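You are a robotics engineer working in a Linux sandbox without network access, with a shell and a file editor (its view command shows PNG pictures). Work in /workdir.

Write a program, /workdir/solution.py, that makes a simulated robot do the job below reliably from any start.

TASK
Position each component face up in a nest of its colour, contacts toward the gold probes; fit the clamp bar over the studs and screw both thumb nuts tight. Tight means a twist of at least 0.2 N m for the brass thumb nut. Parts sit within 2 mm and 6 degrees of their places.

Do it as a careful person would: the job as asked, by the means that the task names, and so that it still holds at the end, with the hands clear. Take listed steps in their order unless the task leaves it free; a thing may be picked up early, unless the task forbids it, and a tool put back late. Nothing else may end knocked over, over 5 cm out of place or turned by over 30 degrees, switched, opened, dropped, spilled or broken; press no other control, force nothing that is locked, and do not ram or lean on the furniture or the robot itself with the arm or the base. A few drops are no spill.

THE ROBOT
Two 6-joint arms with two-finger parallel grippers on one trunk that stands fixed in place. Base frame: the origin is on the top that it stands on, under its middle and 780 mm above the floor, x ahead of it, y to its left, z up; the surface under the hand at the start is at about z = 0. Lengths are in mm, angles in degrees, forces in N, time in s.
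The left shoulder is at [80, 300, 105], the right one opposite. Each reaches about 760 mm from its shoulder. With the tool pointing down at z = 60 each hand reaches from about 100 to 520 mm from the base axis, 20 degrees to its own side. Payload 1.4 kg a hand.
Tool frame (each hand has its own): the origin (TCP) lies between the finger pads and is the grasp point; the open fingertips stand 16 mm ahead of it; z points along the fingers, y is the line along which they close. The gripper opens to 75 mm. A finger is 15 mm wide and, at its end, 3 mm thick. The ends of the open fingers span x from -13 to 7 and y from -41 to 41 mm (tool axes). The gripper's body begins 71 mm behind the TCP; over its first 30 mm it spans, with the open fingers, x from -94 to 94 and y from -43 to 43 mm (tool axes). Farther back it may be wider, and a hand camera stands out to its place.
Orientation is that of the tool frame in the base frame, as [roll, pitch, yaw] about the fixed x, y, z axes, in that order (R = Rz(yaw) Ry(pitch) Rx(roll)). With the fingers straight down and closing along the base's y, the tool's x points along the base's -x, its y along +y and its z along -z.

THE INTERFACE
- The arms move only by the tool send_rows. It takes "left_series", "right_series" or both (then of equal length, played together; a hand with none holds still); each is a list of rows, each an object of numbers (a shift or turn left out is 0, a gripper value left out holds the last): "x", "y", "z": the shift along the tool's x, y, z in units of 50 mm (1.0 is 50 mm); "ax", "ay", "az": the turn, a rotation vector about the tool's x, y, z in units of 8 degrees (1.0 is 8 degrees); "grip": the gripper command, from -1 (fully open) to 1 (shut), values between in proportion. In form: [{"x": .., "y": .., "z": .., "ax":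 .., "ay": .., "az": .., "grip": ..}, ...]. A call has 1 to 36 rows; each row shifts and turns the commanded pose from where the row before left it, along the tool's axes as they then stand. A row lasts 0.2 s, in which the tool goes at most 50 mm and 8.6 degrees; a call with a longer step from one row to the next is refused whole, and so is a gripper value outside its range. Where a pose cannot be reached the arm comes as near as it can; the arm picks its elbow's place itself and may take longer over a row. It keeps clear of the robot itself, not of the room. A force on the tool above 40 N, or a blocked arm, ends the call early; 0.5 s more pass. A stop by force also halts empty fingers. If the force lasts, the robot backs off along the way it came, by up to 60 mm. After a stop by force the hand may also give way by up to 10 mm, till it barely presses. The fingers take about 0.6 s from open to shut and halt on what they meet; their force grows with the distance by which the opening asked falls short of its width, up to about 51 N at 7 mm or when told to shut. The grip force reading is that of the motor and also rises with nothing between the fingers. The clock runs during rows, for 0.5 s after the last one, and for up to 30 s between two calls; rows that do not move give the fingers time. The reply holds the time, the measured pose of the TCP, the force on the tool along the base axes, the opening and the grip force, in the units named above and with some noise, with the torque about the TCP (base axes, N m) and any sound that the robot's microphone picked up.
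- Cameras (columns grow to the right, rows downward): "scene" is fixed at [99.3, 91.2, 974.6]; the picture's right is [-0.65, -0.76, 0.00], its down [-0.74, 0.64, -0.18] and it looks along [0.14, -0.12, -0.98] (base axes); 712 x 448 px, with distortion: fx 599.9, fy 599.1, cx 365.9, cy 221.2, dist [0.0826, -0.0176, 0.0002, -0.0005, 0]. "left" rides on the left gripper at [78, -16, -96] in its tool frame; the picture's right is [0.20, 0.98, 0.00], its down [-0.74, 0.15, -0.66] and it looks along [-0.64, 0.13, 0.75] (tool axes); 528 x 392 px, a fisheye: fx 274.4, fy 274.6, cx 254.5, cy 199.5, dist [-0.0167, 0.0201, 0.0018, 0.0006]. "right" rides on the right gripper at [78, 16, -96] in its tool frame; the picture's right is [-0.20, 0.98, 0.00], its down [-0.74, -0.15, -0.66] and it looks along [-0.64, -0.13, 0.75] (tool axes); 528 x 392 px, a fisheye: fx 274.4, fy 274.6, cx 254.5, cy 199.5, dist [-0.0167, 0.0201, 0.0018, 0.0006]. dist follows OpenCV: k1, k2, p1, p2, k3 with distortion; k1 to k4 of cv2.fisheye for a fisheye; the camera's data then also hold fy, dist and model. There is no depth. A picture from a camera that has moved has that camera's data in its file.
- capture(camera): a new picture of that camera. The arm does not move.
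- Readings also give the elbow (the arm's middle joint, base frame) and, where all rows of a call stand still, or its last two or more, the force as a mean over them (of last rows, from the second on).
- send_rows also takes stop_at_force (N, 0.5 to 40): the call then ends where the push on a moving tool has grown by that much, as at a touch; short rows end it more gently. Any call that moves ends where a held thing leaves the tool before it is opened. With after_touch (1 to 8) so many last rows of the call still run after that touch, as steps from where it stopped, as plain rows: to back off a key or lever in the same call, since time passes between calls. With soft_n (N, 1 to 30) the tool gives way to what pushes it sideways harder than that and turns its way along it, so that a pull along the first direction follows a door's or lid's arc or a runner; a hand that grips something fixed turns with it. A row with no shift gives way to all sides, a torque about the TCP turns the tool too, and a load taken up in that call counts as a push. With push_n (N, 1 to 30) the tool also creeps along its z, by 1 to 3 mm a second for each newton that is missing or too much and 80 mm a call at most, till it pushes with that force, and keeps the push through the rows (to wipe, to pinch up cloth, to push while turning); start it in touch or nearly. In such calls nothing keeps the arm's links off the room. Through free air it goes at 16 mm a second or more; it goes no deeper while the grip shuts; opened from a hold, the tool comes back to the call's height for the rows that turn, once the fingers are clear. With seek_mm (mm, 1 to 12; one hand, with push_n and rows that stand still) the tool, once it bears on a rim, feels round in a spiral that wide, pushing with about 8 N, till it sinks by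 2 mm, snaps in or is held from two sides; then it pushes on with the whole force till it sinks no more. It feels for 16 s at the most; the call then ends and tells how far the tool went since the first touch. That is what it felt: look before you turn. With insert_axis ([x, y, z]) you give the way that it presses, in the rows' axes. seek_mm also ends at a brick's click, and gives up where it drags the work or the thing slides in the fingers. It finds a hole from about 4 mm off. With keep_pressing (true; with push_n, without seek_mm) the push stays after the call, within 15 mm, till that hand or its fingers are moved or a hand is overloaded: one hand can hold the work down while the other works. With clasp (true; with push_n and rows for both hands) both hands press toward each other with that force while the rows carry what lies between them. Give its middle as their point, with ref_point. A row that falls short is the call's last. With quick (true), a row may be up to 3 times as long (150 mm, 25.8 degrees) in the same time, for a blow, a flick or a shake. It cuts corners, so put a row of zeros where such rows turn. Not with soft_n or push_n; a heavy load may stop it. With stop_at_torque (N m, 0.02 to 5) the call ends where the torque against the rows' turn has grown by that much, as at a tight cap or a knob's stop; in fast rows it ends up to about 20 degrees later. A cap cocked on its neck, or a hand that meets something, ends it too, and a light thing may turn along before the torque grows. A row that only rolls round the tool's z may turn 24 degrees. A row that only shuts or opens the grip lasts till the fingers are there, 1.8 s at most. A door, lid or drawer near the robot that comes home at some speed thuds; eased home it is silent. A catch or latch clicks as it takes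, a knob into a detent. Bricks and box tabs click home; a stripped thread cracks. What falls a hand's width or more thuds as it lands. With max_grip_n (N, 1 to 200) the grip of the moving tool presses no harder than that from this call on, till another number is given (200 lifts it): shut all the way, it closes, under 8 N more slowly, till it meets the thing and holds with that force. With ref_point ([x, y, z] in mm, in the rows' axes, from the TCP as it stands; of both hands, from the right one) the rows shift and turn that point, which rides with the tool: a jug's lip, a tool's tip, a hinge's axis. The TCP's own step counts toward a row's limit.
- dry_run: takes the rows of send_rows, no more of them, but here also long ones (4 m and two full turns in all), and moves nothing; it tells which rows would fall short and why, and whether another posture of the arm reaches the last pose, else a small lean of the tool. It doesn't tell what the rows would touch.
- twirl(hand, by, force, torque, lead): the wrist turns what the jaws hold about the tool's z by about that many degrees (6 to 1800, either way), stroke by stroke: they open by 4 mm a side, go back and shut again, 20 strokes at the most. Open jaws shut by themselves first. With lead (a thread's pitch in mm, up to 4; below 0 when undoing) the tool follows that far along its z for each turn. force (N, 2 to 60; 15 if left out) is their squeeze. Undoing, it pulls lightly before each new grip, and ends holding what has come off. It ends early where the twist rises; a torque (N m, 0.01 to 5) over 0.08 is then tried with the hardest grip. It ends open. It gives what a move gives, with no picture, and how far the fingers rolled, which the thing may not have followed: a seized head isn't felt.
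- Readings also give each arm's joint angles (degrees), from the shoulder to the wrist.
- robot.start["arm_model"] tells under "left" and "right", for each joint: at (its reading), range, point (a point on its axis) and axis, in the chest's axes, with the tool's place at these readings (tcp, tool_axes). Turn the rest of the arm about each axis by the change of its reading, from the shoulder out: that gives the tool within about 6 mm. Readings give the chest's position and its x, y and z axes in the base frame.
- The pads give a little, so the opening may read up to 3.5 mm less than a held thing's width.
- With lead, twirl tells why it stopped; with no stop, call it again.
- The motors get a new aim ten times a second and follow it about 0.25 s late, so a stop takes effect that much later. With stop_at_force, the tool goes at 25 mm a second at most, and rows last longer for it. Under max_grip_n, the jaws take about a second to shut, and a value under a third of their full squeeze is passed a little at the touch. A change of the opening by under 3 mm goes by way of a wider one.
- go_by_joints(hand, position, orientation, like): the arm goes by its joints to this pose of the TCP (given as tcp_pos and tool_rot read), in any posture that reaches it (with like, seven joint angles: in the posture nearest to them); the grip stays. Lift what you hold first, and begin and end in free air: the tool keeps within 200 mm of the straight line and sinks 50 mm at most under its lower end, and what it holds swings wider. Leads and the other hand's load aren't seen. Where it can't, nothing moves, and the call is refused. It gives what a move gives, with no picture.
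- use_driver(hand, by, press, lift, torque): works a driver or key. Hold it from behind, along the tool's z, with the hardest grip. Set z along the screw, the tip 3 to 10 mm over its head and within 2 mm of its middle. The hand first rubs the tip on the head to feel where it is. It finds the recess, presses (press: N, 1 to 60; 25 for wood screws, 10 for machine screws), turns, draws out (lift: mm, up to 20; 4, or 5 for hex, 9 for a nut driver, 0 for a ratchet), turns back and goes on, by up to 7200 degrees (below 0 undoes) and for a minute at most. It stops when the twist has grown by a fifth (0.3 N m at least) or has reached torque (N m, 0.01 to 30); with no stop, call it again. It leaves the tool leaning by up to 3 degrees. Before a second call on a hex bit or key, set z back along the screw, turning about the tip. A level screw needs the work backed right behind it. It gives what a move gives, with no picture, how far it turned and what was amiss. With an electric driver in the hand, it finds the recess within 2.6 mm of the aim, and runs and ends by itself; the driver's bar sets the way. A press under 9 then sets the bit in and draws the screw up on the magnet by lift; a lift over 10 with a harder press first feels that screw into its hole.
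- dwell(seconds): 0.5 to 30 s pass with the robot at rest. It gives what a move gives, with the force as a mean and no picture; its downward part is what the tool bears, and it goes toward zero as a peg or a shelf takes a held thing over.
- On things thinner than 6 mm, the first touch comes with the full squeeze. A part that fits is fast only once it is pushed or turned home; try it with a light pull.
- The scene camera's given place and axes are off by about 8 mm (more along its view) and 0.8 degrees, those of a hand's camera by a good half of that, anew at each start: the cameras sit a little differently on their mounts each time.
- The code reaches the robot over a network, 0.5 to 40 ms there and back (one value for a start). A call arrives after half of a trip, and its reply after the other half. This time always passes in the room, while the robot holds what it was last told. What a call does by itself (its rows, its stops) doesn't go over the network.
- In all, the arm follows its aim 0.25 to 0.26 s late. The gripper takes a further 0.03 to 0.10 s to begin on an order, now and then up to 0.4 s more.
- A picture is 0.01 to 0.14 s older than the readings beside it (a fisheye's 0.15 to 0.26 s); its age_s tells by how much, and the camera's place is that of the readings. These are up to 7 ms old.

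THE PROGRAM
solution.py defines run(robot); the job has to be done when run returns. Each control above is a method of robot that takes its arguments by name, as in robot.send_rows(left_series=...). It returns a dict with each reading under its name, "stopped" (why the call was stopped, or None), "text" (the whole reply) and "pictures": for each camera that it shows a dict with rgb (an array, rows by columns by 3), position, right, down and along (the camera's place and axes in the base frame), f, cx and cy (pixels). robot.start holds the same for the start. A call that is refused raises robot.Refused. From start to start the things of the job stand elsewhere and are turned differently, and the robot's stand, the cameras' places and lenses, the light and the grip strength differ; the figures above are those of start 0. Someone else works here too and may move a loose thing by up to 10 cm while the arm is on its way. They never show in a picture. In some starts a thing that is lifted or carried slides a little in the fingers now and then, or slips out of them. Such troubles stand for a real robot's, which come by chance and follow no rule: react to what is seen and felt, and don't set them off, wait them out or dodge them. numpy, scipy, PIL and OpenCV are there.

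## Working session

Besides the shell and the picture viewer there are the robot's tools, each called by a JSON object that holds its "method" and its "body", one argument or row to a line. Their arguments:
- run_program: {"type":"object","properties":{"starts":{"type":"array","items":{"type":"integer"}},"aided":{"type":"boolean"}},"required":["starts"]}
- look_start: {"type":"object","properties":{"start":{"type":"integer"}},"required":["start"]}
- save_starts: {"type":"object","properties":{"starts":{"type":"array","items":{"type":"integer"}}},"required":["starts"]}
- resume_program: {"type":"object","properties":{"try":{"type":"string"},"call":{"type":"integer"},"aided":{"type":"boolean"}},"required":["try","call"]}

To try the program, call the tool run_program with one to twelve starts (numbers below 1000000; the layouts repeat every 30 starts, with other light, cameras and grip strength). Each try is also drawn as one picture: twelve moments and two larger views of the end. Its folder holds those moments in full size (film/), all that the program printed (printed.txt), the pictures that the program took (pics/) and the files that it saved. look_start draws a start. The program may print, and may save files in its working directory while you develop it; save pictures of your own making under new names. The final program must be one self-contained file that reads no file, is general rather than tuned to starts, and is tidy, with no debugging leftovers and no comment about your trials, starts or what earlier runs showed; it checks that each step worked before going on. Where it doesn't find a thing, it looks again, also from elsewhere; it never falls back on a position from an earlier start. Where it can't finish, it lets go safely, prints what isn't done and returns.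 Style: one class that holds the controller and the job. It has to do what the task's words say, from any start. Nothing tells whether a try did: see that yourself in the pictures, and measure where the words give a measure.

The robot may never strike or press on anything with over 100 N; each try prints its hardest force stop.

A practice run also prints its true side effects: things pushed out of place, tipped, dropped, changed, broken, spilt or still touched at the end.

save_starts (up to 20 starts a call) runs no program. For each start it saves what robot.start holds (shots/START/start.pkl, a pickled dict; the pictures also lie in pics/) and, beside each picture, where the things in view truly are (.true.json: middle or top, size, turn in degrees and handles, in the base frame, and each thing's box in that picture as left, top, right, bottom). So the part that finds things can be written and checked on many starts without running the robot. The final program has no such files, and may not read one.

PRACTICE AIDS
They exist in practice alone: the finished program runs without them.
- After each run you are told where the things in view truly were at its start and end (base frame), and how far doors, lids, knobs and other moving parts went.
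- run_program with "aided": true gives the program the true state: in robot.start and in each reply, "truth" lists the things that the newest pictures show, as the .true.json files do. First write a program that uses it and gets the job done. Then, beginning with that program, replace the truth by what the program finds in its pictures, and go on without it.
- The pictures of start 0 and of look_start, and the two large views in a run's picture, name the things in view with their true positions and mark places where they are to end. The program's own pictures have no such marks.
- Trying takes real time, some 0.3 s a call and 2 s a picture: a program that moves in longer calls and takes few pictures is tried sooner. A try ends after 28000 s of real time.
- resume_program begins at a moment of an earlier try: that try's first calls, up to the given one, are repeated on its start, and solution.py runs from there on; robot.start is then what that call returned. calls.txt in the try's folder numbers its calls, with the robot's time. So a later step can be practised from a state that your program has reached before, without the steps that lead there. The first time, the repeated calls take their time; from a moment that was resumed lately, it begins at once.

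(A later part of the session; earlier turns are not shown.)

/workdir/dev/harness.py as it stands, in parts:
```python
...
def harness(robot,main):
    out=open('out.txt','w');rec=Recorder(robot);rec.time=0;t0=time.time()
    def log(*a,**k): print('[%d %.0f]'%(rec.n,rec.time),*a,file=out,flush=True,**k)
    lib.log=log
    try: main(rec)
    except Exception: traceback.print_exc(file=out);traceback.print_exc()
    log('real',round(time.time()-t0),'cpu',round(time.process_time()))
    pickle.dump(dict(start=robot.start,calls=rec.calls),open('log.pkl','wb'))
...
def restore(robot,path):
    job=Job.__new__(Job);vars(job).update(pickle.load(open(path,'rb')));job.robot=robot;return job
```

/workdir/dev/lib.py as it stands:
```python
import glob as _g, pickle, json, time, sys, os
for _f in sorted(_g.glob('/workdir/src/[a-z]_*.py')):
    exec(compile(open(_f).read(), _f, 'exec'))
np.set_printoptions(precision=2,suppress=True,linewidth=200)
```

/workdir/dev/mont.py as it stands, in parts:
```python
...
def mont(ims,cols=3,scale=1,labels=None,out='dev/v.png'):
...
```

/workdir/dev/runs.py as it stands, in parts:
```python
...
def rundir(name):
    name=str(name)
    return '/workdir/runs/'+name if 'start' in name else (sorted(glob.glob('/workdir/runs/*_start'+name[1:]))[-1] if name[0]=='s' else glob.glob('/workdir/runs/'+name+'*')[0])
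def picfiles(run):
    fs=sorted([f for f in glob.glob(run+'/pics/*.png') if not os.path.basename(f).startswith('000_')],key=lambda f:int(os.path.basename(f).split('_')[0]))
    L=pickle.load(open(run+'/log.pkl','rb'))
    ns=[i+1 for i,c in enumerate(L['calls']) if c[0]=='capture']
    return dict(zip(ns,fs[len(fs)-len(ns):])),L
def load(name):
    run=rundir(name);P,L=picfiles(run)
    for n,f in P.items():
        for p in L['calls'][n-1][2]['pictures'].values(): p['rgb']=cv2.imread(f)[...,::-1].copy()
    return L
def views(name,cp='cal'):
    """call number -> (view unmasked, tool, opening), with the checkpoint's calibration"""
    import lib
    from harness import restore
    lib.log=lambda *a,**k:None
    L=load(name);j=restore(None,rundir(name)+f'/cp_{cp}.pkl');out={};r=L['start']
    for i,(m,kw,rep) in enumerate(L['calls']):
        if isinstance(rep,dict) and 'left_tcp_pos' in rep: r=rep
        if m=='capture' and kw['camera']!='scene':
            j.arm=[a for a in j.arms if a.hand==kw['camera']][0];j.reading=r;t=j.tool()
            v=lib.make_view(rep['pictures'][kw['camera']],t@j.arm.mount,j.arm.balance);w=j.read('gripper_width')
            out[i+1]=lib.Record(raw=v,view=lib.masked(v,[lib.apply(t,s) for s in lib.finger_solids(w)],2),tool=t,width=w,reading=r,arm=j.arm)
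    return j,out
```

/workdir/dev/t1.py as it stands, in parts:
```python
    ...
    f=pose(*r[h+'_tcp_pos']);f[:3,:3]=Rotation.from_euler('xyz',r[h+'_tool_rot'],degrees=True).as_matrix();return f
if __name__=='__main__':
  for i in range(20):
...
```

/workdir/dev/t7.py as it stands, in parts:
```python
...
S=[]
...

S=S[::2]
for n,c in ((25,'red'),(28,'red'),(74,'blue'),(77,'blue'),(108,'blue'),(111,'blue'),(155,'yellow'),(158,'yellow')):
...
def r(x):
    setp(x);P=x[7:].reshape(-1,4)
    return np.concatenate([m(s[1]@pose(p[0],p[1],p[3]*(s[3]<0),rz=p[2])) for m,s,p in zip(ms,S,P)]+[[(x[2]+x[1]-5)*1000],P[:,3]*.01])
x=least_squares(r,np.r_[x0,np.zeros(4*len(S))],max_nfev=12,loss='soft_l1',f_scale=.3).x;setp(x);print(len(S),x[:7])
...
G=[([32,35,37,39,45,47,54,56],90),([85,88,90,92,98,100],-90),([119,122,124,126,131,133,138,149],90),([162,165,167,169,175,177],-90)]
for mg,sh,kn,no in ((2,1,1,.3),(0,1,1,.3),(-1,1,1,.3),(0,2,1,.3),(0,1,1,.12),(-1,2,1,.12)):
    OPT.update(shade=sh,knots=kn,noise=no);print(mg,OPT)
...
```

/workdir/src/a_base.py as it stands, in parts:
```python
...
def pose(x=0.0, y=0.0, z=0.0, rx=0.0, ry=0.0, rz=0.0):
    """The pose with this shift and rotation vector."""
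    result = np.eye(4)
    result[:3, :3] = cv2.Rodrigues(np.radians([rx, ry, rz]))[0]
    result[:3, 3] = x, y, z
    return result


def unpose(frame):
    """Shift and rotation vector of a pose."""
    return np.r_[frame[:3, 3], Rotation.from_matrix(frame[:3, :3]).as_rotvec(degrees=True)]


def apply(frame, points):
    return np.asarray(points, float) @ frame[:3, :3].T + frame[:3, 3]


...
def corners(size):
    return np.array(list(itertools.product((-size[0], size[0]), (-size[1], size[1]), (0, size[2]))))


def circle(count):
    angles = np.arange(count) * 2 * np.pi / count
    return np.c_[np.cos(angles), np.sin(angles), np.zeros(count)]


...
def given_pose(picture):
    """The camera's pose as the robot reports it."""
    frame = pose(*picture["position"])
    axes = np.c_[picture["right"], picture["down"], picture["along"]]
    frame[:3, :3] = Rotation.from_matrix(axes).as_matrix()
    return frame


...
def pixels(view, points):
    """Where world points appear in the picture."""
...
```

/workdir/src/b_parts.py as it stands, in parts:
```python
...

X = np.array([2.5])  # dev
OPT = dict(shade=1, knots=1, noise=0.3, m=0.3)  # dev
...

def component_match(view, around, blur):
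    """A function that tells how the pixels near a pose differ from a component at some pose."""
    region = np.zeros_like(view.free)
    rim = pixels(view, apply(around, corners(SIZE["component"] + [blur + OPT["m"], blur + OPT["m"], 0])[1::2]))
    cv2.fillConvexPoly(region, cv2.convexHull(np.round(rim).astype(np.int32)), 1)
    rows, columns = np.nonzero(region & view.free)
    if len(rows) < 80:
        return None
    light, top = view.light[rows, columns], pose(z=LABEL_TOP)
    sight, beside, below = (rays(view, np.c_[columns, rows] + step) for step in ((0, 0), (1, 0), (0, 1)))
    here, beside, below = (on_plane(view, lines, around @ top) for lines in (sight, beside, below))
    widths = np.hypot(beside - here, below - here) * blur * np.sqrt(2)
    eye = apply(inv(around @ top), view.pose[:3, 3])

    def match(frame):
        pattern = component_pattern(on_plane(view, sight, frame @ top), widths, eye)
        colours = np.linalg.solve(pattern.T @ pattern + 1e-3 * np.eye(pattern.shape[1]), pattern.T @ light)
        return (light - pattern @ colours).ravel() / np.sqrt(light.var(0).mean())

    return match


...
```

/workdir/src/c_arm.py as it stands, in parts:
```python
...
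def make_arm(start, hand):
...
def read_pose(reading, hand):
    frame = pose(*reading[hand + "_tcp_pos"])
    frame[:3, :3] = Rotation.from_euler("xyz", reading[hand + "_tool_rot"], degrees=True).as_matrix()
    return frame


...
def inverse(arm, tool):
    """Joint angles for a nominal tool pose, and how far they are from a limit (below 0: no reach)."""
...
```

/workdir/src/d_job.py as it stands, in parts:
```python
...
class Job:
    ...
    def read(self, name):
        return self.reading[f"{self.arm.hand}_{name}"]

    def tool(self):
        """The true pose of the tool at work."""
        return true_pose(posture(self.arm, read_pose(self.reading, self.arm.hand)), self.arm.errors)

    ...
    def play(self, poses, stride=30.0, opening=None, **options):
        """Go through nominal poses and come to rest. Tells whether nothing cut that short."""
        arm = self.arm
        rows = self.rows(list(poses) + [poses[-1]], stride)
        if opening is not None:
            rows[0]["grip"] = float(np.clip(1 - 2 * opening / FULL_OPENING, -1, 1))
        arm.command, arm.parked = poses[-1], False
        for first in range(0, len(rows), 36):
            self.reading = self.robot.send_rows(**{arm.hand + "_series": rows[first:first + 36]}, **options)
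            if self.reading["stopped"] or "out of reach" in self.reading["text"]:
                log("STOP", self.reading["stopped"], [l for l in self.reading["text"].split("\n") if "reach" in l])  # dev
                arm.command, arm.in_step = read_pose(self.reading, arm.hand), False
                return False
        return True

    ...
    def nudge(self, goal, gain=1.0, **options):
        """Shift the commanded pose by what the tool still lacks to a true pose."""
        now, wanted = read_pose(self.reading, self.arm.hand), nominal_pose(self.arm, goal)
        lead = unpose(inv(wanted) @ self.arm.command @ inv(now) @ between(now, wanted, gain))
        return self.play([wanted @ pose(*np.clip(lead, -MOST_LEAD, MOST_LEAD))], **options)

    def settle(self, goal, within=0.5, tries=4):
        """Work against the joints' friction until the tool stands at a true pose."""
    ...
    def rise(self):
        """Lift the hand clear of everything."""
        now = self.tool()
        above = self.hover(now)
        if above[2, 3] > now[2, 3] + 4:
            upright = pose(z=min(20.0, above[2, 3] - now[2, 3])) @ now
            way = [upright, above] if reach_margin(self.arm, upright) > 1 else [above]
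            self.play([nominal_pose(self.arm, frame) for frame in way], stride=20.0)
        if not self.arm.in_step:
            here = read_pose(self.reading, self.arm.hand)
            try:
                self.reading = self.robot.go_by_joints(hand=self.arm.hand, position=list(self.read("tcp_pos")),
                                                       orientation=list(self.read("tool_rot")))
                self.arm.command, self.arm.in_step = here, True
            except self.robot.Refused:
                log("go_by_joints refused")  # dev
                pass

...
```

```bash
cd /workdir/dev; python3 - <<'EOF'
s=open('../src/b_parts.py').read()
a=s.index('X = np.array');b=s.index('def component_match')
s=s[:a]+'''X = np.array([.3])  # dev
OPT = dict(shade=2, knots=1, noise=0.15, m=0.3)  # dev


def component_pattern(points, blur, eye):
    """What makes up a component's top at these points: body, label, contacts and surroundings."""
    def band(axis, low, high, wall=0.0, depth=0.0):
        slope = eye[axis] / eye[2]
        low, high = low + min(slope, 0) * wall, high + max(slope, 0) * wall
        at = points[:, axis] - slope * depth
        return (erf((at - low) / blur[:, axis]) - erf((at - high) / blur[:, axis])) / 2

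    x, y = points.T / 12
    raised = LABEL_TOP - SIZE["component"][2]
    label = band(0, -LABEL[0], LABEL[0], X[0]) * band(1, *LABEL[1:], X[0])
    contacts = sum(band(0, at - CONTACT[0], at + CONTACT[0], X[0]) for at in (-7, 0, 7)) * band(1, *CONTACT[1:], X[0])
    across, along = band(0, -12, 12, 6, raised), band(1, -13, 13, 6, raised)
    shapes = [np.ones(len(x)), contacts, contacts * x]
    shapes += [label * x ** i * y ** j for i in range(5 if OPT["shade"] > 1 else 3) for j in range(3) if i + 2 * j <= 4]
    for beyond, way in (((1 - across) * (x < 0), y), ((1 - across) * (x > 0), y), (across * (1 - along) * (y > 0), x)):
        shapes += [beyond, beyond * way, beyond * way ** 2]
    return np.transpose(shapes)


'''+s[b:]
s=s.replace('''    rim = pixels(view, apply(around, corners(SIZE["component"] + [blur + OPT["m"], blur + OPT["m"], 0])[1::2]))
''','''    rim = pixels(view, apply(around, [[x * (12.5 + blur), y, LABEL_TOP] for x in (-1, 1) for y in (-10 - blur, 13.5 + blur)]))
''')
open('../src/b_parts.py','w').write(s)
s=open('t7.py').read()
s=s.replace("[(x[2]+x[1]-5)*1000]","[x[4]+13]+[(x[2]+x[1]-5)]*3000").replace("((2,1,1,.3),(0,1,1,.3),(-1,1,1,.3),(0,2,1,.3),(0,1,1,.12),(-1,2,1,.12))","((0,1,1,.15),(-1,1,1,.15),(0,2,1,.15),(-1,2,1,.15))").replace("S=S[::2]","S=S[::3]")
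open('t7.py','w').write(s)
EOF
python3 t7.py
```

```text
21 [ 11.14  -7.06  12.1    1.86 -13.07  -8.54  -0.13]
72 0 [-0.02 -0.1   0.39  0.6 ] [-0.13 -0.03  0.29  0.21  0.82  0.79] 0.965
104 1 [ 0.14  0.2  -0.01 -0.86] [ 0.07  0.13 -0.11 -0.24  1.12 -0.98] 0.988
124 0 [-0.33 -0.65  0.92 -0.14] [-0.45 -2.32  3.19 -2.12 -3.4  -1.74] 0.948
126 1 [ 0.22  0.04 -0.35 -0.37] [ 0.28  0.18 -0.1   0.77  0.08 -0.45] 0.976
133 0 [ 0.1  -0.21 -0.11 -0.25] [ 0.38 -0.28 -0.05 -0.62 -2.78 -1.07] 0.934
138 1 [ 0.28  0.27 -0.19 -0.43] [ 0.4   0.53  0.25  0.95 -0.02 -0.49] 0.977
147 0 [-0.34 -0.96  0.96 -0.53] [-0.26 -1.36  1.41 -1.26 -2.15 -1.18] 0.945
149 1 [ 0.29  0.31 -0.03 -0.33] [ 0.38  0.47  0.23  0.9  -0.04 -0.4 ] 0.98
153 0 [-0.39 -0.72  1.34  0.11] [-0.29 -1.97  3.29 -1.31 -3.53 -1.11] 0.948
165 0 [-0.95 -4.78  5.68 -1.59] [-0.39 -5.15  5.86 -3.15 -5.65 -3.8 ] 0.93
169 1 [0.73 1.68 2.01 0.05] [ 1.31  3.45  4.4   3.84 -0.01 -0.21] 0.953
179 2 [-0.26 -0.31 -0.29 -0.51] [-0.3   0.03 -0.53  1.05  0.22 -0.49] 0.956
181 3 [-0.22 -0.45  0.01 -0.06] [-0.3  -0.79 -0.52 -1.13  1.3  -0.26] 0.985
25 -1 [ 0.01 -0.03  0.17  0.01] [ 0.22  0.05  0.51  0.15 -1.35 -0.03] 0.993
28 -1 [-0.02  0.13  0.62 -0.01] [-0.05  0.48  0.23  1.51  0.   -0.09] 0.985
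74 -1 [-0.04 -0.21  0.02  0.11] [-0.04 -0.56 -0.55 -1.56 -0.47  0.15] 0.993
77 -1 [ 0.05 -0.22 -0.45 -0.02] [ 0.1  -0.61 -0.92 -1.42 -0.45 -0.05] 0.981
108 -1 [-0.01  0.01 -4.04  0.06] [-0.06  0.05 -4.01  1.3   1.02  0.23] 0.994
111 -1 [-0.05  0.27 -4.91  0.01] [-0.09  0.45 -5.1   1.91  0.56  0.  ] 0.991
155 -1 [ 0.02 -0.05  2.37 -0.  ] [-0.05 -0.05  2.42  0.21  0.74 -0.06] 0.996
158 -1 [ 0.02 -0.16  2.24  0.05] [ 0.05 -0.41  1.94  0.1  -0.44  0.03] 0.992
0 {'shade': 1, 'knots': 1, 'noise': 0.15, 'm': 0.3}
    [-1.2   0.06 -1.11  0.45  2.32 -0.41] [0.28 0.06 0.33 0.48 1.51 0.49]
    [-0.44  0.12  0.54  0.77 -0.13 -0.42] [0.44 0.08 0.61 0.32 0.28 0.22]
    [ 0.46 -0.   -0.58 -0.78  2.83 -0.82] [0.28 0.03 0.36 0.59 0.96 0.36]
    [-0.03 -0.06 -1.58  0.01 -2.7  -0.21] [0.25 0.05 0.28 0.23 0.35 0.1 ]
-1 {'shade': 1, 'knots': 1, 'noise': 0.15, 'm': 0.3}
    [-1.35  0.13 -0.88 -0.19  2.18 -1.01] [0.39 0.05 0.48 0.45 1.46 0.22]
    [-0.51  0.14  0.61  0.83 -0.1  -0.37] [0.49 0.06 0.68 0.19 0.37 0.13]
    [ 0.35  0.03 -0.41 -0.95  2.04 -0.9 ] [0.3  0.03 0.39 0.71 1.61 0.45]
    [-0.14 -0.04 -1.43  0.08 -2.59 -0.14] [0.37 0.04 0.46 0.37 0.16 0.2 ]
0 {'shade': 2, 'knots': 1, 'noise': 0.15, 'm': 0.3}
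    [-1.2   0.06 -1.13  0.6   2.38 -0.3 ] [0.27 0.05 0.34 0.66 1.51 0.27]
    [-0.31  0.05  0.33  0.61  0.04 -0.56] [0.35 0.05 0.47 0.23 0.21 0.17]
    [ 0.55 -0.04 -0.71  0.03  2.92 -0.13] [0.22 0.04 0.28 0.37 1.03 0.27]
    [-0.07 -0.07 -1.51 -0.01 -2.84 -0.23] [0.28 0.04 0.32 0.19 0.4  0.1 ]
-1 {'shade': 2, 'knots': 1, 'noise': 0.15, 'm': 0.3}
    [-1.4   0.13 -0.83 -0.13  2.18 -0.96] [0.35 0.04 0.45 0.51 1.55 0.22]
    [-0.44  0.08  0.51  0.6  -0.05 -0.55] [0.43 0.03 0.58 0.2  0.19 0.16]
    [ 0.38  0.01 -0.46 -0.75  2.51 -0.74] [0.24 0.02 0.3  0.59 0.87 0.4 ]
    [-0.21 -0.05 -1.33  0.04 -2.85 -0.19] [0.38 0.02 0.47 0.26 0.22 0.13]
```

```bash
cd /workdir; cat > solution.py <<'EOF'
import sys
sys.path.insert(0,'/workdir/dev')
from harness import *
def main(robot):
    log=lib.log
    j=restore(robot,'/workdir/runs/007_start5/cp_cal.pkl');j.reading=robot.start;j.arm.command=read_pose(j.reading,'left')
    R0=j.tool();rel=lambda:unpose(inv(R0)@j.tool())
    j.play([j.arm.command@pose(z=-2.5)]);c0=j.arm.command;P=[]
    for d in((8,0),(-8,0),(0,0),(0,8),(0,-8),(0,0)):
        j.play([c0@pose(*d)],3);P.append(rel());log('push',d,rel(),j.read('ft_force'))
    R0=R0@pose((P[0][0]+P[1][0])/2,(P[3][1]+P[4][1])/2)
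    keep=lib.log
    for d in [(x,0) for x in np.arange(-3,3.1,.5)]+[(0,x) for x in np.arange(-3,3.1,.5)]:
        j.nudge(j.tool()@pose(z=-8-rel()[2]));j.nudge(R0@pose(*d,-7))
        lib.log=lambda *a:0;j.settle(R0@pose(*d,-5.5),[.35,.35,.7,1,1,.5],4);lib.log=keep;a=rel()
        j.nudge(R0@pose(*d,3),stride=2);log(np.array(d),a[:3],'->',rel(),j.read('ft_force'))
def run(robot): harness(robot,main)
EOF
```

```text
(no output)
```

{"method": "resume_program", "body": {
  "try": "007_start5",
  "call": 99
}}

```text
start 5: the program ran to its end; ended at 280 s after 168 calls; force stops 0; side effects: ct blue0 is still touched; picture: runs/008_start5/film.png
truly, at the start (base frame, mm): test fixture middle [278.0, 140.0, 28.0], turned 96.0 degrees; red component middle [274.0, 287.0, 7.0], turned 166.0 degrees; blue component middle [243.0, 405.0, 7.0], turned 142.0 degrees; yellow component middle [210.0, 346.0, 7.0], turned 73.0 degrees; blue component middle [390.0, 218.0, 3.0], turned -38.0 degrees; yellow component middle [238.0, 489.0, 3.0], turned -131.0 degrees; red component middle [380.0, 152.0, 3.0], turned -81.0 degrees; clamp bar middle [390.0, 348.0, 9.0], turned -90.0 degrees; brass thumb nut middle [335.0, 427.0, 13.0], turned 2.0 degrees; brass thumb nut middle [327.0, 314.0, 13.0], turned -90.0 degrees; air hose middle [439.0, -333.0, 82.0]; finished component middle [401.0, -307.0, 27.0], turned -90.0 degrees; finished component middle [401.0, -274.0, 27.0], turned -91.0 degrees; finished component middle [444.0, -306.0, 27.0], turned -91.0 degrees; finished component middle [358.0, -241.0, 27.0], turned -88.0 degrees; finished component middle [444.0, -240.0, 27.0], turned -88.0 degrees
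truly, at the end (base frame, mm): test fixture middle [278.0, 140.0, 28.0], turned 96.0 degrees; red component middle [305.0, 100.0, 29.0], turned -84.0 degrees; blue component middle [259.0, 100.0, 33.0], turned 95.0 degrees; yellow component middle [210.0, 346.0, 7.0], turned 73.0 degrees; blue component middle [390.0, 218.0, 3.0], turned -38.0 degrees; yellow component middle [238.0, 489.0, 3.0], turned -131.0 degrees; red component middle [380.0, 152.0, 3.0], turned -81.0 degrees; clamp bar middle [390.0, 348.0, 9.0], turned -90.0 degrees; brass thumb nut middle [335.0, 427.0, 13.0], turned 2.0 degrees; brass thumb nut middle [327.0, 314.0, 13.0], turned -90.0 degrees; batch card middle [235.0, -35.0, 0.0], turned -87.0 degrees; hex key middle [225.0, -440.0, 3.0], turned -75.0 degrees; pliers middle [217.0, -631.0, 8.0], turned -86.0 degrees; raw component middle [468.0, 133.0, 7.0], turned -83.0 degrees; raw component middle [468.0, 185.0, 7.0], turned -89.0 degrees; first near bristle tuft middle [464.0, -6.0, 115.0], turned to 0.0 degrees (shut 0.0, open 50.0)
truly, parts that move: pressure knob turns from 0 (shut) to 280 (open) degrees: 200 at the start, 200 to 200 on the way, 200 at the end; first near bristle tuft turns from 0 (shut) to 50 (open) degrees: 0 at the start, 0 to 0 on the way, 0 at the end; first near bristle tips slides from 0 (shut) to 28 (open) mm: -0 at the start, -0 to -0 on the way, -0 at the end; first left bristle tuft turns from 0 (shut) to 50 (open) degrees: 0 at the start, 0 to 0 on the way, 0 at the end
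```

```bash
cd /workdir; ls runs | tail -1; cat $(ls -d runs/* | tail -1)/out.txt
```

```text
008_start5
[2 104] push (8, 0) [ 1.22 -0.59 -0.64 -0.1  -1.12 -0.3 ] [3.5, -0.7, 2.5]
[3 106] push (-8, 0) [-2.39  1.29  0.47 -0.39  0.82 -0.09] [-1.5, 1.0, -0.2]
[4 107] push (0, 0) [-0.01  0.3   0.12 -0.19  0.51 -0.09] [1.9, -0.9, 0.4]
[5 108] push (0, 8) [-0.67  2.36  0.21  0.7  -0.3  -0.21] [1.2, -3.3, 0.0]
[6 110] push (0, -8) [ 0.38 -1.58  0.45 -0.99 -0.1   0.01] [-0.3, 3.2, -0.2]
[7 111] push (0, 0) [-1.    0.71  0.22 -0.8  -0.29 -0.09] [1.1, -1.2, -1.1]
[14 118] [-3.  0.] [-3.33 -0.25 -4.65] -> [-3.26 -0.45 -2.06  0.09  0.11  0.1 ] [-0.1, -0.2, 4.2]
[21 126] [-2.5  0. ] [-3.03 -0.23 -5.86] -> [-1.93  0.18 -2.15  0.09 -0.19  0.1 ] [1.2, -1.2, 3.9]
[28 133] [-2.  0.] [-2.44  0.03 -6.23] -> [-0.83  0.18 -0.7   0.3   0.1  -0.  ] [1.1, -1.7, 3.8]
[35 140] [-1.5  0. ] [-1.48  0.12 -5.34] -> [-0.85  0.18 -1.23 -0.01 -0.09  0.2 ] [-0.3, -0.5, 1.3]
[42 148] [-1.  0.] [-1.28  0.24 -5.12] -> [-1.76 -0.51 -1.84  0.3  -0.3  -0.2 ] [-0.3, -0.5, 1.3]
[49 155] [-0.5  0. ] [-0.01  0.55 -5.5 ] -> [-1.6  -0.19 -1.13  0.29 -0.2  -0.  ] [0.6, 0.8, 1.7]
[54 160] [0. 0.] [-0.24 -0.17 -6.  ] -> [-0.72 -0.11 -1.13 -0.   -0.2  -0.1 ] [0.2, 0.0, 1.3]
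[58 165] [0.5 0. ] [ 0.46 -0.21 -5.89] -> [-1.14 -1.05 -1.13  0.29 -0.4  -0.11] [0.5, 0.2, 1.0]
[62 169] [1. 0.] [ 0.74 -0.08 -5.89] -> [ 0.18 -1.34 -1.11  0.39 -0.4   0.19] [-0.1, -0.2, 0.2]
[69 176] [1.5 0. ] [ 1.84 -0.28 -4.77] -> [ 1.68 -0.19 -0.98  0.2  -0.21 -0.  ] [2.0, -0.6, 4.3]
[76 183] [2. 0.] [ 1.98  0.44 -4.86] -> [ 1.81 -0.48 -1.37  0.3  -0.31 -0.11] [0.2, -0.4, 2.6]
[83 190] [2.5 0. ] [ 2.5   0.28 -5.25] -> [ 1.51 -0.4  -1.07  0.4  -0.31 -0.21] [1.1, -0.4, 4.2]
[90 198] [3. 0.] [ 3.12 -0.26 -4.55] -> [ 2.74  0.31 -1.26  0.2  -0.21 -0.  ] [1.0, -1.3, 2.6]
[96 204] [ 0. -3.] [-0.04 -2.77 -5.  ] -> [-0.91 -3.55 -2.12  0.1  -0.11 -0.1 ] [1.2, -0.5, 4.8]
[103 211] [ 0.  -2.5] [-0.16 -2.38 -5.91] -> [ 1.07 -1.25 -1.09 -0.1  -0.    0.  ] [-0.2, 0.0, 1.7]
[106 215] [ 0. -2.] [ 0.28 -1.84 -5.7 ] -> [-2.09 -3.76 -2.14  0.49 -0.41 -0.01] [0.8, -0.2, 2.5]
[109 219] [ 0.  -1.5] [ 0.08 -1.55 -6.19] -> [-0.61 -2.41 -2.11  0.3  -0.2  -0.  ] [1.1, 0.3, 3.7]
[116 226] [ 0. -1.] [ 0.48 -0.51 -5.79] -> [-0.15 -0.96 -0.91  0.2  -0.2  -0.  ] [0.0, -0.6, 1.2]
[123 233] [ 0.  -0.5] [-0.27 -1.08 -5.51] -> [ 0.21 -0.63 -0.01  0.2  -0.2  -0.  ] [0.3, 0.1, 0.7]
[130 240] [0. 0.] [-0.08  0.15 -5.3 ] -> [ 0.18 -0.53  0.79 -0.    0.    0.1 ] [-0.1, -0.5, 2.3]
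[137 248] [0.  0.5] [ 0.81  1.44 -5.79] -> [-0.53 -0.19  0.77  0.4  -0.51 -0.21] [0.0, 0.4, 0.7]
[144 255] [0. 1.] [ 0.    1.67 -4.99] -> [-0.76  0.39 -0.71  0.39 -0.2  -0.01] [-0.2, 0.6, 0.0]
[147 259] [0.  1.5] [ 0.02  1.46 -5.7 ] -> [-0.47  0.32  0.39  0.49 -0.3  -0.01] [0.5, 0.0, 0.7]
[154 266] [0. 2.] [-0.68  2.31 -4.93] -> [-0.33  2.44 -1.93 -0.01 -0.29  0.2 ] [-0.3, -0.1, 2.5]
[161 273] [0.  2.5] [-0.06  2.36 -5.7 ] -> [-0.96  0.58 -1.11  0.59 -0.3  -0.01] [1.7, -0.6, 2.2]
[168 280] [0. 3.] [-0.63  3.12 -5.63] -> [-0.    3.28 -1.92 -0.01 -0.29 -0.  ] [0.8, 0.4, 2.8]
[168 280] real 155 cpu 2
```

```bash
cd /workdir/dev; cat > fr.py <<'EOF'
from lib import *
import runs
def series(name,hand='left'):
    L=pickle.load(open(runs.rundir(name)+'/log.pkl','rb'));arm=make_arm(L['start'],hand);C=None;out=[]
    for i,(m,kw,r) in enumerate(L['calls']):
        if not isinstance(r,dict): continue
        if m=='go_by_joints' and kw['hand']==hand: C=read_pose({hand+'_tcp_pos':kw['position'],hand+'_tool_rot':kw['orientation']},hand)
        elif m=='send_rows' and hand+'_series' in kw and C is not None:
            for row in kw[hand+'_series']: C=C@pose(*np.array([row.get(k,0) for k in('x','y','z','ax','ay','az')])*[50,50,50,8,8,8])
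            if r['stopped'] or 'out of reach' in r['text']: C=None
        elif m=='twirl': C=None
        else: continue
        if C is not None: out.append((i+1,inverse(arm,C)[0],inverse(arm,read_pose(r,hand))[0],r))
    return out
def plot(sets,out='v.png',W=520,H=400,cols=3):
    from mont import mont
    ims=[]
    for name,x,y,xr,yr in sets:
        im=np.full((H,W,3),255,np.uint8);f=lambda a,b:(int((a-xr[0])/(xr[1]-xr[0])*(W-1)),int((yr[1]-b)/(yr[1]-yr[0])*(H-1)))
        for t in np.linspace(*yr,9): cv2.line(im,f(xr[0],t),f(xr[1],t),(220,220,220));cv2.putText(im,'%.2f'%t,f(xr[0],t),0,.4,(0,0,0))
        for t in np.linspace(*xr,9): cv2.line(im,f(t,yr[0]),f(t,yr[1]),(220,220,220));cv2.putText(im,'%.1f'%t,f(t,yr[0]),0,.4,(0,0,0))
        for a,b in zip(x,y): cv2.circle(im,f(np.clip(a,*xr),np.clip(b,*yr)),3,(200,0,0),-1)
        cv2.putText(im,name,(200,15),0,.6,(0,0,255));ims.append(im)
    mont(ims,cols,1,None,out)
if __name__=='__main__':
    S=series(sys.argv[1]);c=np.array([s[1] for s in S]);q=np.array([s[2] for s in S])
    plot([('j%d lag vs move'%(k+1),np.arcsinh(np.diff(q[:,k])*4),(c-q)[1:,k],(-6,6),(-1,1)) for k in range(6)])
EOF
python3 fr.py 007
```

```text
(no output)
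```

View /workdir/dev/v.png

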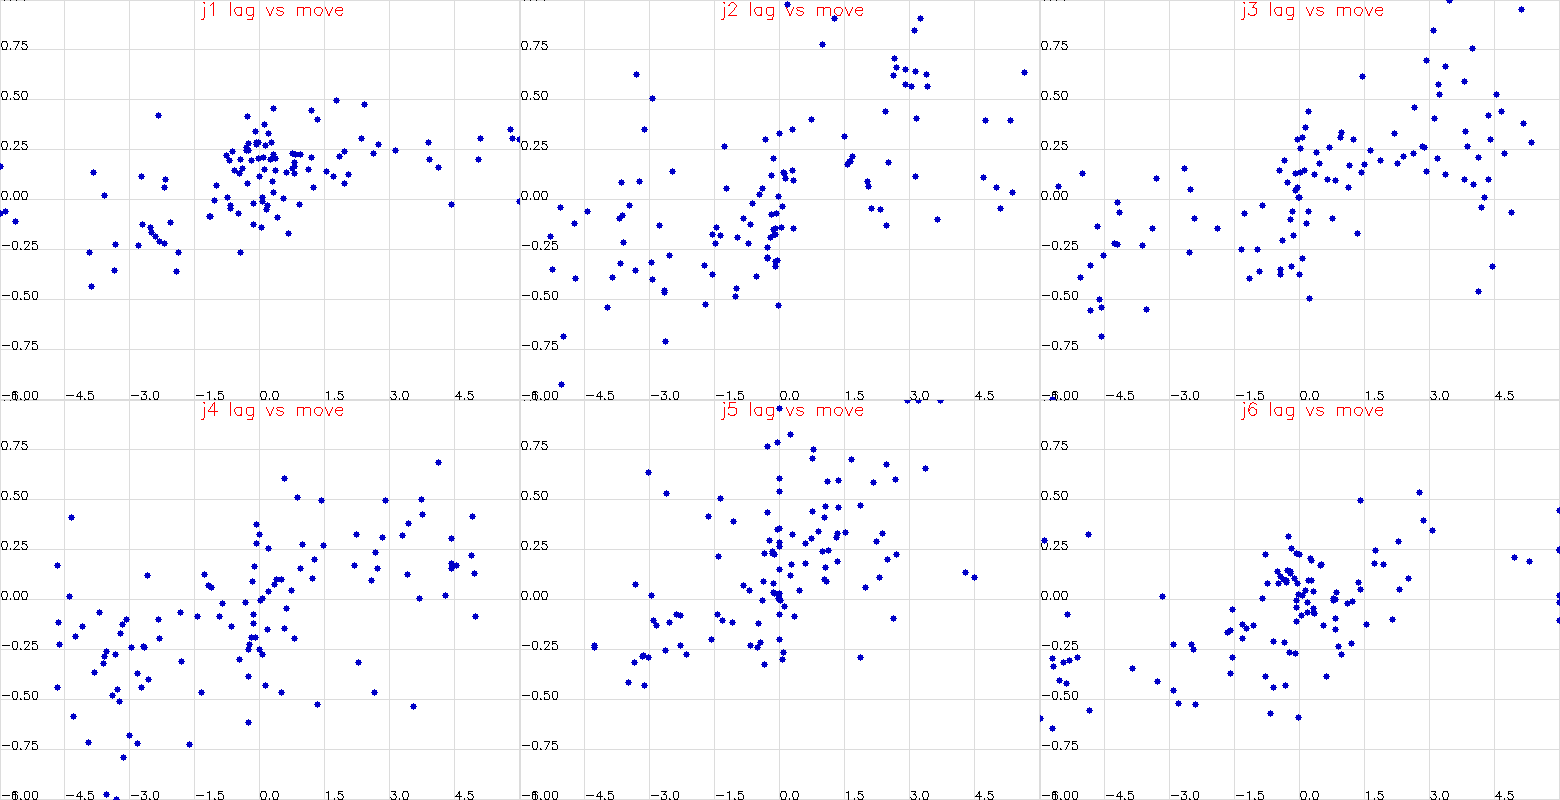

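```bash
cd /workdir/dev; cat > fr2.py <<'EOF'
from fr import *
def load8():
    L=pickle.load(open(runs.rundir('008')+'/log.pkl','rb'));arm=make_arm(pickle.load(open('../shots/5/start.pkl','rb')),'left');C=read_pose(L['start'],'left');out=[]
    for i,(m,kw,r) in enumerate(L['calls']):
        for row in kw['left_series']: C=C@pose(*np.array([row.get(k,0) for k in('x','y','z','ax','ay','az')])*[50,50,50,8,8,8])
        out.append((len(kw['left_series'])-1,inverse(arm,C)[0],inverse(arm,read_pose(r,'left'))[0],r['left_tcp_pos'][2]-L['start']['left_tcp_pos'][2]))
    return arm,out
arm,S=load8()
c=np.array([s[1] for s in S]);q=np.array([s[2] for s in S]);free=np.array([s[3]>3 for s in S]);ok=free[1:]&free[:-1]
dc,dq=np.diff(c,axis=0),np.diff(q,axis=0)
print('lag std',(c-q)[free].std(0))
for k in range(6):
    best=[]
    for f in (0,.1,.15,.2,.25,.3,.4):
      for a in (0,.3,.6,1):
        s=0;E=[];m=(c-q)[free,k].mean()
        for i in range(len(dc)):
            s=(1-a)*s+a*(c[i,k]-q[i,k]-m)
            t=s+dc[i,k];p=t-np.clip(t,-f,f);E.append(dq[i,k]-p)
            s=np.clip(t,-f,f) if abs(dq[i,k])<.06 else f*np.sign(dq[i,k])
        best.append((round(np.std(np.array(E)[ok]),3),f,a))
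    print(k,sorted(best)[:3],best[0],dq[ok,k].std())
for i in range(40,80): print(S[i+1][0],ok[i],dc[i],dq[i],(c-q)[i+1])
EOF
python3 fr2.py | sed 's/np.float64//g'
```

```text
lag std [0.1  0.23 0.28 0.27 0.18 0.14]
0 [((0.066), 0, 0.3), ((0.072), 0, 0.6), ((0.075), 0, 0)] ((0.075), 0, 0) 0.13346782232033386
1 [((0.09), 0.3, 0.6), ((0.091), 0.4, 0.6), ((0.092), 0.4, 1)] ((0.121), 0, 0) 0.12807435648811835
2 [((0.126), 0.2, 0.6), ((0.127), 0.25, 0.6), ((0.128), 0.15, 0.3)] ((0.174), 0, 0) 0.24382554799576928
3 [((0.118), 0.15, 0.3), ((0.119), 0.2, 0.3), ((0.119), 0.25, 0.6)] ((0.161), 0, 0) 0.21246639505211137
4 [((0.084), 0.25, 1), ((0.084), 0.3, 1), ((0.089), 0.2, 1)] ((0.095), 0, 0) 0.13976164893927465
5 [((0.083), 0.1, 0.6), ((0.086), 0, 0.3), ((0.086), 0.1, 0.3)] ((0.092), 0, 0) 0.1369097104502454
5 False [ 0.12  0.65  1.14 -1.65  0.01 -0.18] [ 0.05  0.14  0.57 -0.99  0.   -0.04] [-0.01  0.03 -0.12 -0.18 -0.27 -0.16]
1 False [-0.02 -0.38 -0.99  1.37  0.   -0.02] [ 0.08 -0.06 -0.01  0.56  0.07  0.07] [-0.11 -0.3  -1.1   0.63 -0.33 -0.25]
1 False [ 0.02 -0.1  -0.95  0.99 -0.07 -0.18] [-0.16 -0.04 -1.02  1.08 -0.27 -0.46] [ 0.07 -0.36 -1.03  0.54 -0.12  0.03]
1 True [ 0.13  0.03  0.29 -0.38  0.15  0.2 ] [ 0.27 -0.05  0.05 -0.14  0.14  0.27] [-0.07 -0.28 -0.79  0.31 -0.11 -0.04]
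1 True [-0.06  0.05  0.19 -0.19  0.05  0.01] [-0.02  0.05  0.04 -0.16  0.07 -0.02] [-0.11 -0.28 -0.64  0.28 -0.13 -0.01]
1 True [-0.05  0.02  0.16 -0.08  0.    0.02] [ 0.01 -0.02  0.02 -0.   -0.    0.01] [-0.16 -0.25 -0.5   0.2  -0.13 -0.  ]
1 True [-0.05  0.03  0.15 -0.08  0.    0.01] [-0.12  0.09  0.19  0.08 -0.07 -0.03] [-0.09 -0.31 -0.54  0.05 -0.06  0.04]
5 False [ 0.06  0.49  1.37 -2.08  0.07  0.07] [-0.1   0.11  0.83 -1.5   0.   -0.08] [ 0.07  0.08 -0.01 -0.54  0.01  0.2 ]
1 False [-0.01 -0.44 -1.09  1.53  0.   -0.01] [ 0.22 -0.09 -0.27  0.57  0.07  0.12] [-0.16 -0.27 -0.83  0.42 -0.06  0.07]
1 False [-0.02 -0.22 -0.71  1.06 -0.    0.08] [-0.15 -0.18 -0.47  0.72 -0.07 -0.06] [-0.03 -0.3  -1.06  0.76  0.01  0.2 ]
1 True [0.1  0.03 0.01 0.   0.05 0.1 ] [ 0.07 -0.02 -0.02 -0.03  0.07  0.07] [ 0.   -0.25 -1.03  0.8  -0.01  0.23]
1 True [0.05 0.04 0.02 0.03 0.   0.05] [ 0.04  0.05 -0.07  0.09 -0.07 -0.07] [ 0.02 -0.26 -0.94  0.73  0.06  0.34]
5 False [ 0.05  0.53  1.48 -1.95  0.07  0.15] [ 0.03  0.26  0.8  -1.14  0.21  0.23] [ 0.04  0.01 -0.26 -0.08 -0.08  0.26]
1 False [-0.01 -0.42 -1.11  1.53  0.   -0.01] [ 0.11  0.01 -0.48  1.03 -0.    0.09] [-0.08 -0.43 -0.89  0.43 -0.08  0.15]
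1 True [-0.04 -0.42 -0.37  0.37 -0.14 -0.13] [-0.11 -0.15 -0.45  0.39 -0.07 -0.1 ] [-0.02 -0.69 -0.81  0.41 -0.14  0.12]
1 True [ 0.05 -0.09  0.35 -0.4  -0.05 -0.01] [ 0.08 -0.06  0.09 -0.11 -0.07  0.08] [-0.04 -0.73 -0.56  0.11 -0.12  0.03]
5 False [ 0.01  0.41  1.59 -2.14  0.   -0.09] [-0.05  0.08  0.95 -1.66  0.07 -0.03] [ 0.01 -0.4   0.09 -0.37 -0.19 -0.02]
1 False [-0.01 -0.44 -1.09  1.53  0.   -0.01] [ 0.05 -0.07 -0.38  1.01 -0.    0.04] [-0.05 -0.77 -0.62  0.15 -0.19 -0.08]
1 True [ 0.05 -0.29 -0.48  0.7  -0.07 -0.05] [-0.06 -0.47 -0.05  0.17 -0.07 -0.05] [ 0.05 -0.59 -1.05  0.68 -0.19 -0.07]
1 True [ 0.09  0.25  0.07 -0.12  0.    0.01] [ 0.12 -0.05  0.04 -0.06  0.07  0.12] [ 0.02 -0.29 -1.02  0.62 -0.26 -0.18]
5 False [ 0.02  0.83  1.14 -1.61 -0.07 -0.09] [ 0.09  0.41  0.61 -1.23 -0.07 -0.2 ] [-0.05  0.13 -0.49  0.24 -0.26 -0.07]
1 False [-0.02 -0.43 -1.11  1.54  0.   -0.02] [ 0.14 -0.05 -0.53  1.21  0.07  0.02] [-0.2  -0.25 -1.07  0.56 -0.33 -0.11]
1 True [-0.18 -0.21 -0.48  0.62 -0.08  0.13] [-0.29  0.02 -0.76  0.75 -0.28 -0.09] [-0.09 -0.48 -0.79  0.43 -0.12  0.11]
1 True [ 0.08 -0.1   0.37 -0.32  0.15  0.15] [ 0.15 -0.12  0.08 -0.11  0.14  0.05] [-0.16 -0.46 -0.5   0.21 -0.12  0.21]
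1 True [-0.02 -0.02  0.32 -0.25  0.05  0.12] [-0.01  0.13  0.05 -0.04 -0.    0.19] [-0.17 -0.61 -0.23  0.01 -0.06  0.14]
1 True [-0.01 -0.11  0.28 -0.22  0.05 -0.01] [-0.09 -0.09  0.13 -0.04 -0.    0.01] [-0.09 -0.64 -0.07 -0.17 -0.02  0.12]
1 True [ 0.05 -0.05  0.19 -0.19  0.05 -0.02] [ 0.16 -0.04  0.41 -0.44  0.07  0.06] [-0.19 -0.64 -0.29  0.08 -0.04  0.05]
4 False [-0.07  0.51  1.22 -1.73 -0.   -0.07] [-0.03 -0.01  0.87 -1.15  0.   -0.02] [-0.23 -0.13  0.06 -0.5  -0.04 -0.  ]
1 False [-0.01 -0.45 -1.12  1.57  0.   -0.01] [-0.15 -0.15 -0.11  0.69 -0.   -0.06] [-0.09 -0.42 -0.95  0.38 -0.04  0.05]
1 False [ 0.16 -0.03 -1.06  0.95  0.    0.06] [ 0.2   0.13 -1.24  0.97 -0.    0.1 ] [-0.13 -0.58 -0.77  0.36 -0.03  0.01]
1 True [-0.03 -0.04  0.34 -0.3  -0.   -0.03] [-0.07 -0.08  0.11 -0.17  0.    0.03] [-0.09 -0.53 -0.54  0.23 -0.04 -0.05]
1 True [ 0.02  0.01  0.23 -0.13 -0.   -0.05] [ 0.01 -0.02  0.1  -0.    0.07  0.01] [-0.08 -0.5  -0.4   0.1  -0.11 -0.12]
1 True [ 0.01  0.02  0.16 -0.13 -0.05 -0.06] [ 0.04 -0.03  0.08 -0.12 -0.07 -0.06] [-0.11 -0.45 -0.33  0.09 -0.09 -0.12]
1 True [-0.02  0.05  0.1  -0.04 -0.   -0.02] [-0.09  0.03  0.34 -0.23 -0.    0.01] [-0.04 -0.43 -0.57  0.28 -0.09 -0.14]
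4 False [ 0.09  0.57  1.17 -1.73  0.   -0.01] [ 0.1  -0.01  0.79 -1.2   0.    0.11] [-0.06  0.16 -0.19 -0.25 -0.09 -0.27]
1 False [-0.01 -0.42 -1.06  1.48  0.   -0.01] [ 0.08  0.03 -0.11  0.51 -0.   -0.03] [-0.15 -0.29 -1.13  0.71 -0.08 -0.26]
1 False [-0.06 -0.13 -1.04  1.17 -0.   -0.06] [-0.1  -0.04 -1.14  1.18  0.   -0.  ] [-0.11 -0.38 -1.03  0.71 -0.09 -0.32]
1 True [ 0.03  0.01  0.33 -0.34 -0.   -0.04] [ 0.02 -0.    0.    0.01  0.   -0.28] [-0.09 -0.37 -0.69  0.36 -0.09 -0.07]
1 True [ 0.02 -0.01  0.25 -0.24 -0.    0.16] [-0.03 -0.03  0.04 -0.08 -0.07 -0.03] [-0.04 -0.34 -0.48  0.19 -0.02  0.12]
1 True [ 0.04  0.01  0.22 -0.19  0.05  0.18] [ 0.06 -0.04  0.2  -0.15 -0.    0.06] [-0.05 -0.29 -0.45  0.15  0.02  0.25]
```

```bash
cd /workdir/dev; cat > t8.py <<'EOF'
from lib import *
for i in range(20):
    T=json.load(open(f'../shots/{i}/pics/000_scene.true.json'))['things']
    t=[t for t in T if t['name']=='test fixture'][0];F=pose(*t['centre'][:2],rz=t['yaw'])
    r=lambda p:[int(norm(apply(F,[*p,0])[:2]-[60,s])) for s in(300,-300)]
    b=[t for t in T if t['name']=='clamp bar'][0]
    print(i,t['centre'][:2],t['yaw'],'studs',r((-76,0)),r((76,0)),'nests L',sorted(r(n)[0] for n in NESTS),'best',max(min(r(n)) for n in NESTS),'bar',b['centre'][:2])
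EOF
python3 t8.py
```

```text
0 [195.0, -64.0] -155.0 studs [389, 336] [401, 214] nests L [364, 365, 371, 409, 410, 416] best 319 bar [340.0, 148.0]
1 [227.0, -63.0] -141.0 studs [387, 363] [424, 217] nests L [368, 377, 390, 413, 421, 433] best 336 bar [390.0, 198.0]
2 [235.0, 120.0] -27.0 studs [180, 466] [323, 455] nests L [204, 221, 244, 259, 285, 298] best 298 bar [390.0, 348.0]
3 [220.0, 100.0] 0.0 studs [216, 408] [309, 464] nests L [213, 238, 251, 268, 274, 300] best 300 bar [340.0, 348.0]
4 [345.0, -103.0] 92.0 studs [558, 312] [432, 392] nests L [446, 472, 481, 506, 518, 541] best 388 bar [390.0, 198.0]
5 [278.0, 140.0] 96.0 studs [326, 428] [226, 556] nests L [225, 254, 262, 285, 287, 315] best 315 bar [390.0, 348.0]
6 [223.0, 34.0] 23.0 studs [309, 318] [331, 431] nests L [285, 289, 299, 331, 334, 342] best 342 bar [390.0, 248.0]
7 [228.0, -89.0] 126.0 studs [498, 259] [349, 299] nests L [378, 388, 419, 429, 460, 469] best 304 bar [340.0, 148.0]
8 [183.0, -65.0] 146.0 studs [447, 267] [328, 283] nests L [338, 368, 371, 399, 407, 432] best 294 bar [340.0, 148.0]
9 [228.0, -68.0] -91.0 studs [337, 351] [474, 228] nests L [356, 378, 395, 414, 434, 452] best 333 bar [340.0, 148.0]
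10 [171.0, 144.0] -82.0 studs [128, 528] [261, 388] nests L [143, 169, 182, 202, 221, 239] best 239 bar [340.0, 398.0]
11 [245.0, -26.0] -76.0 studs [302, 385] [448, 285] nests L [328, 342, 369, 381, 410, 421] best 347 bar [390.0, 198.0]
12 [291.0, 98.0] 156.0 studs [380, 474] [235, 458] nests L [260, 275, 300, 314, 342, 353] best 353 bar [390.0, 298.0]
13 [224.0, 159.0] 21.0 studs [192, 441] [261, 540] nests L [178, 196, 221, 221, 236, 257] best 257 bar [390.0, 398.0]
14 [284.0, 165.0] -50.0 studs [191, 551] [334, 489] nests L [214, 231, 255, 269, 296, 308] best 308 bar [390.0, 398.0]
15 [285.0, -18.0] -90.0 studs [330, 422] [453, 305] nests L [342, 370, 376, 403, 412, 436] best 375 bar [390.0, 198.0]
16 [226.0, 46.0] 158.0 studs [368, 395] [244, 386] nests L [256, 285, 291, 316, 327, 350] best 350 bar [390.0, 248.0]
17 [262.0, -58.0] 90.0 studs [478, 261] [346, 376] nests L [363, 387, 400, 422, 438, 458] best 362 bar [388.0, 169.0]
18 [310.0, 48.0] -4.0 studs [301, 393] [415, 472] nests L [308, 340, 341, 370, 374, 401] best 401 bar [390.0, 248.0]
19 [226.0, 70.0] 45.0 studs [305, 335] [281, 477] nests L [257, 261, 271, 302, 305, 314] best 314 bar [390.0, 298.0]
```

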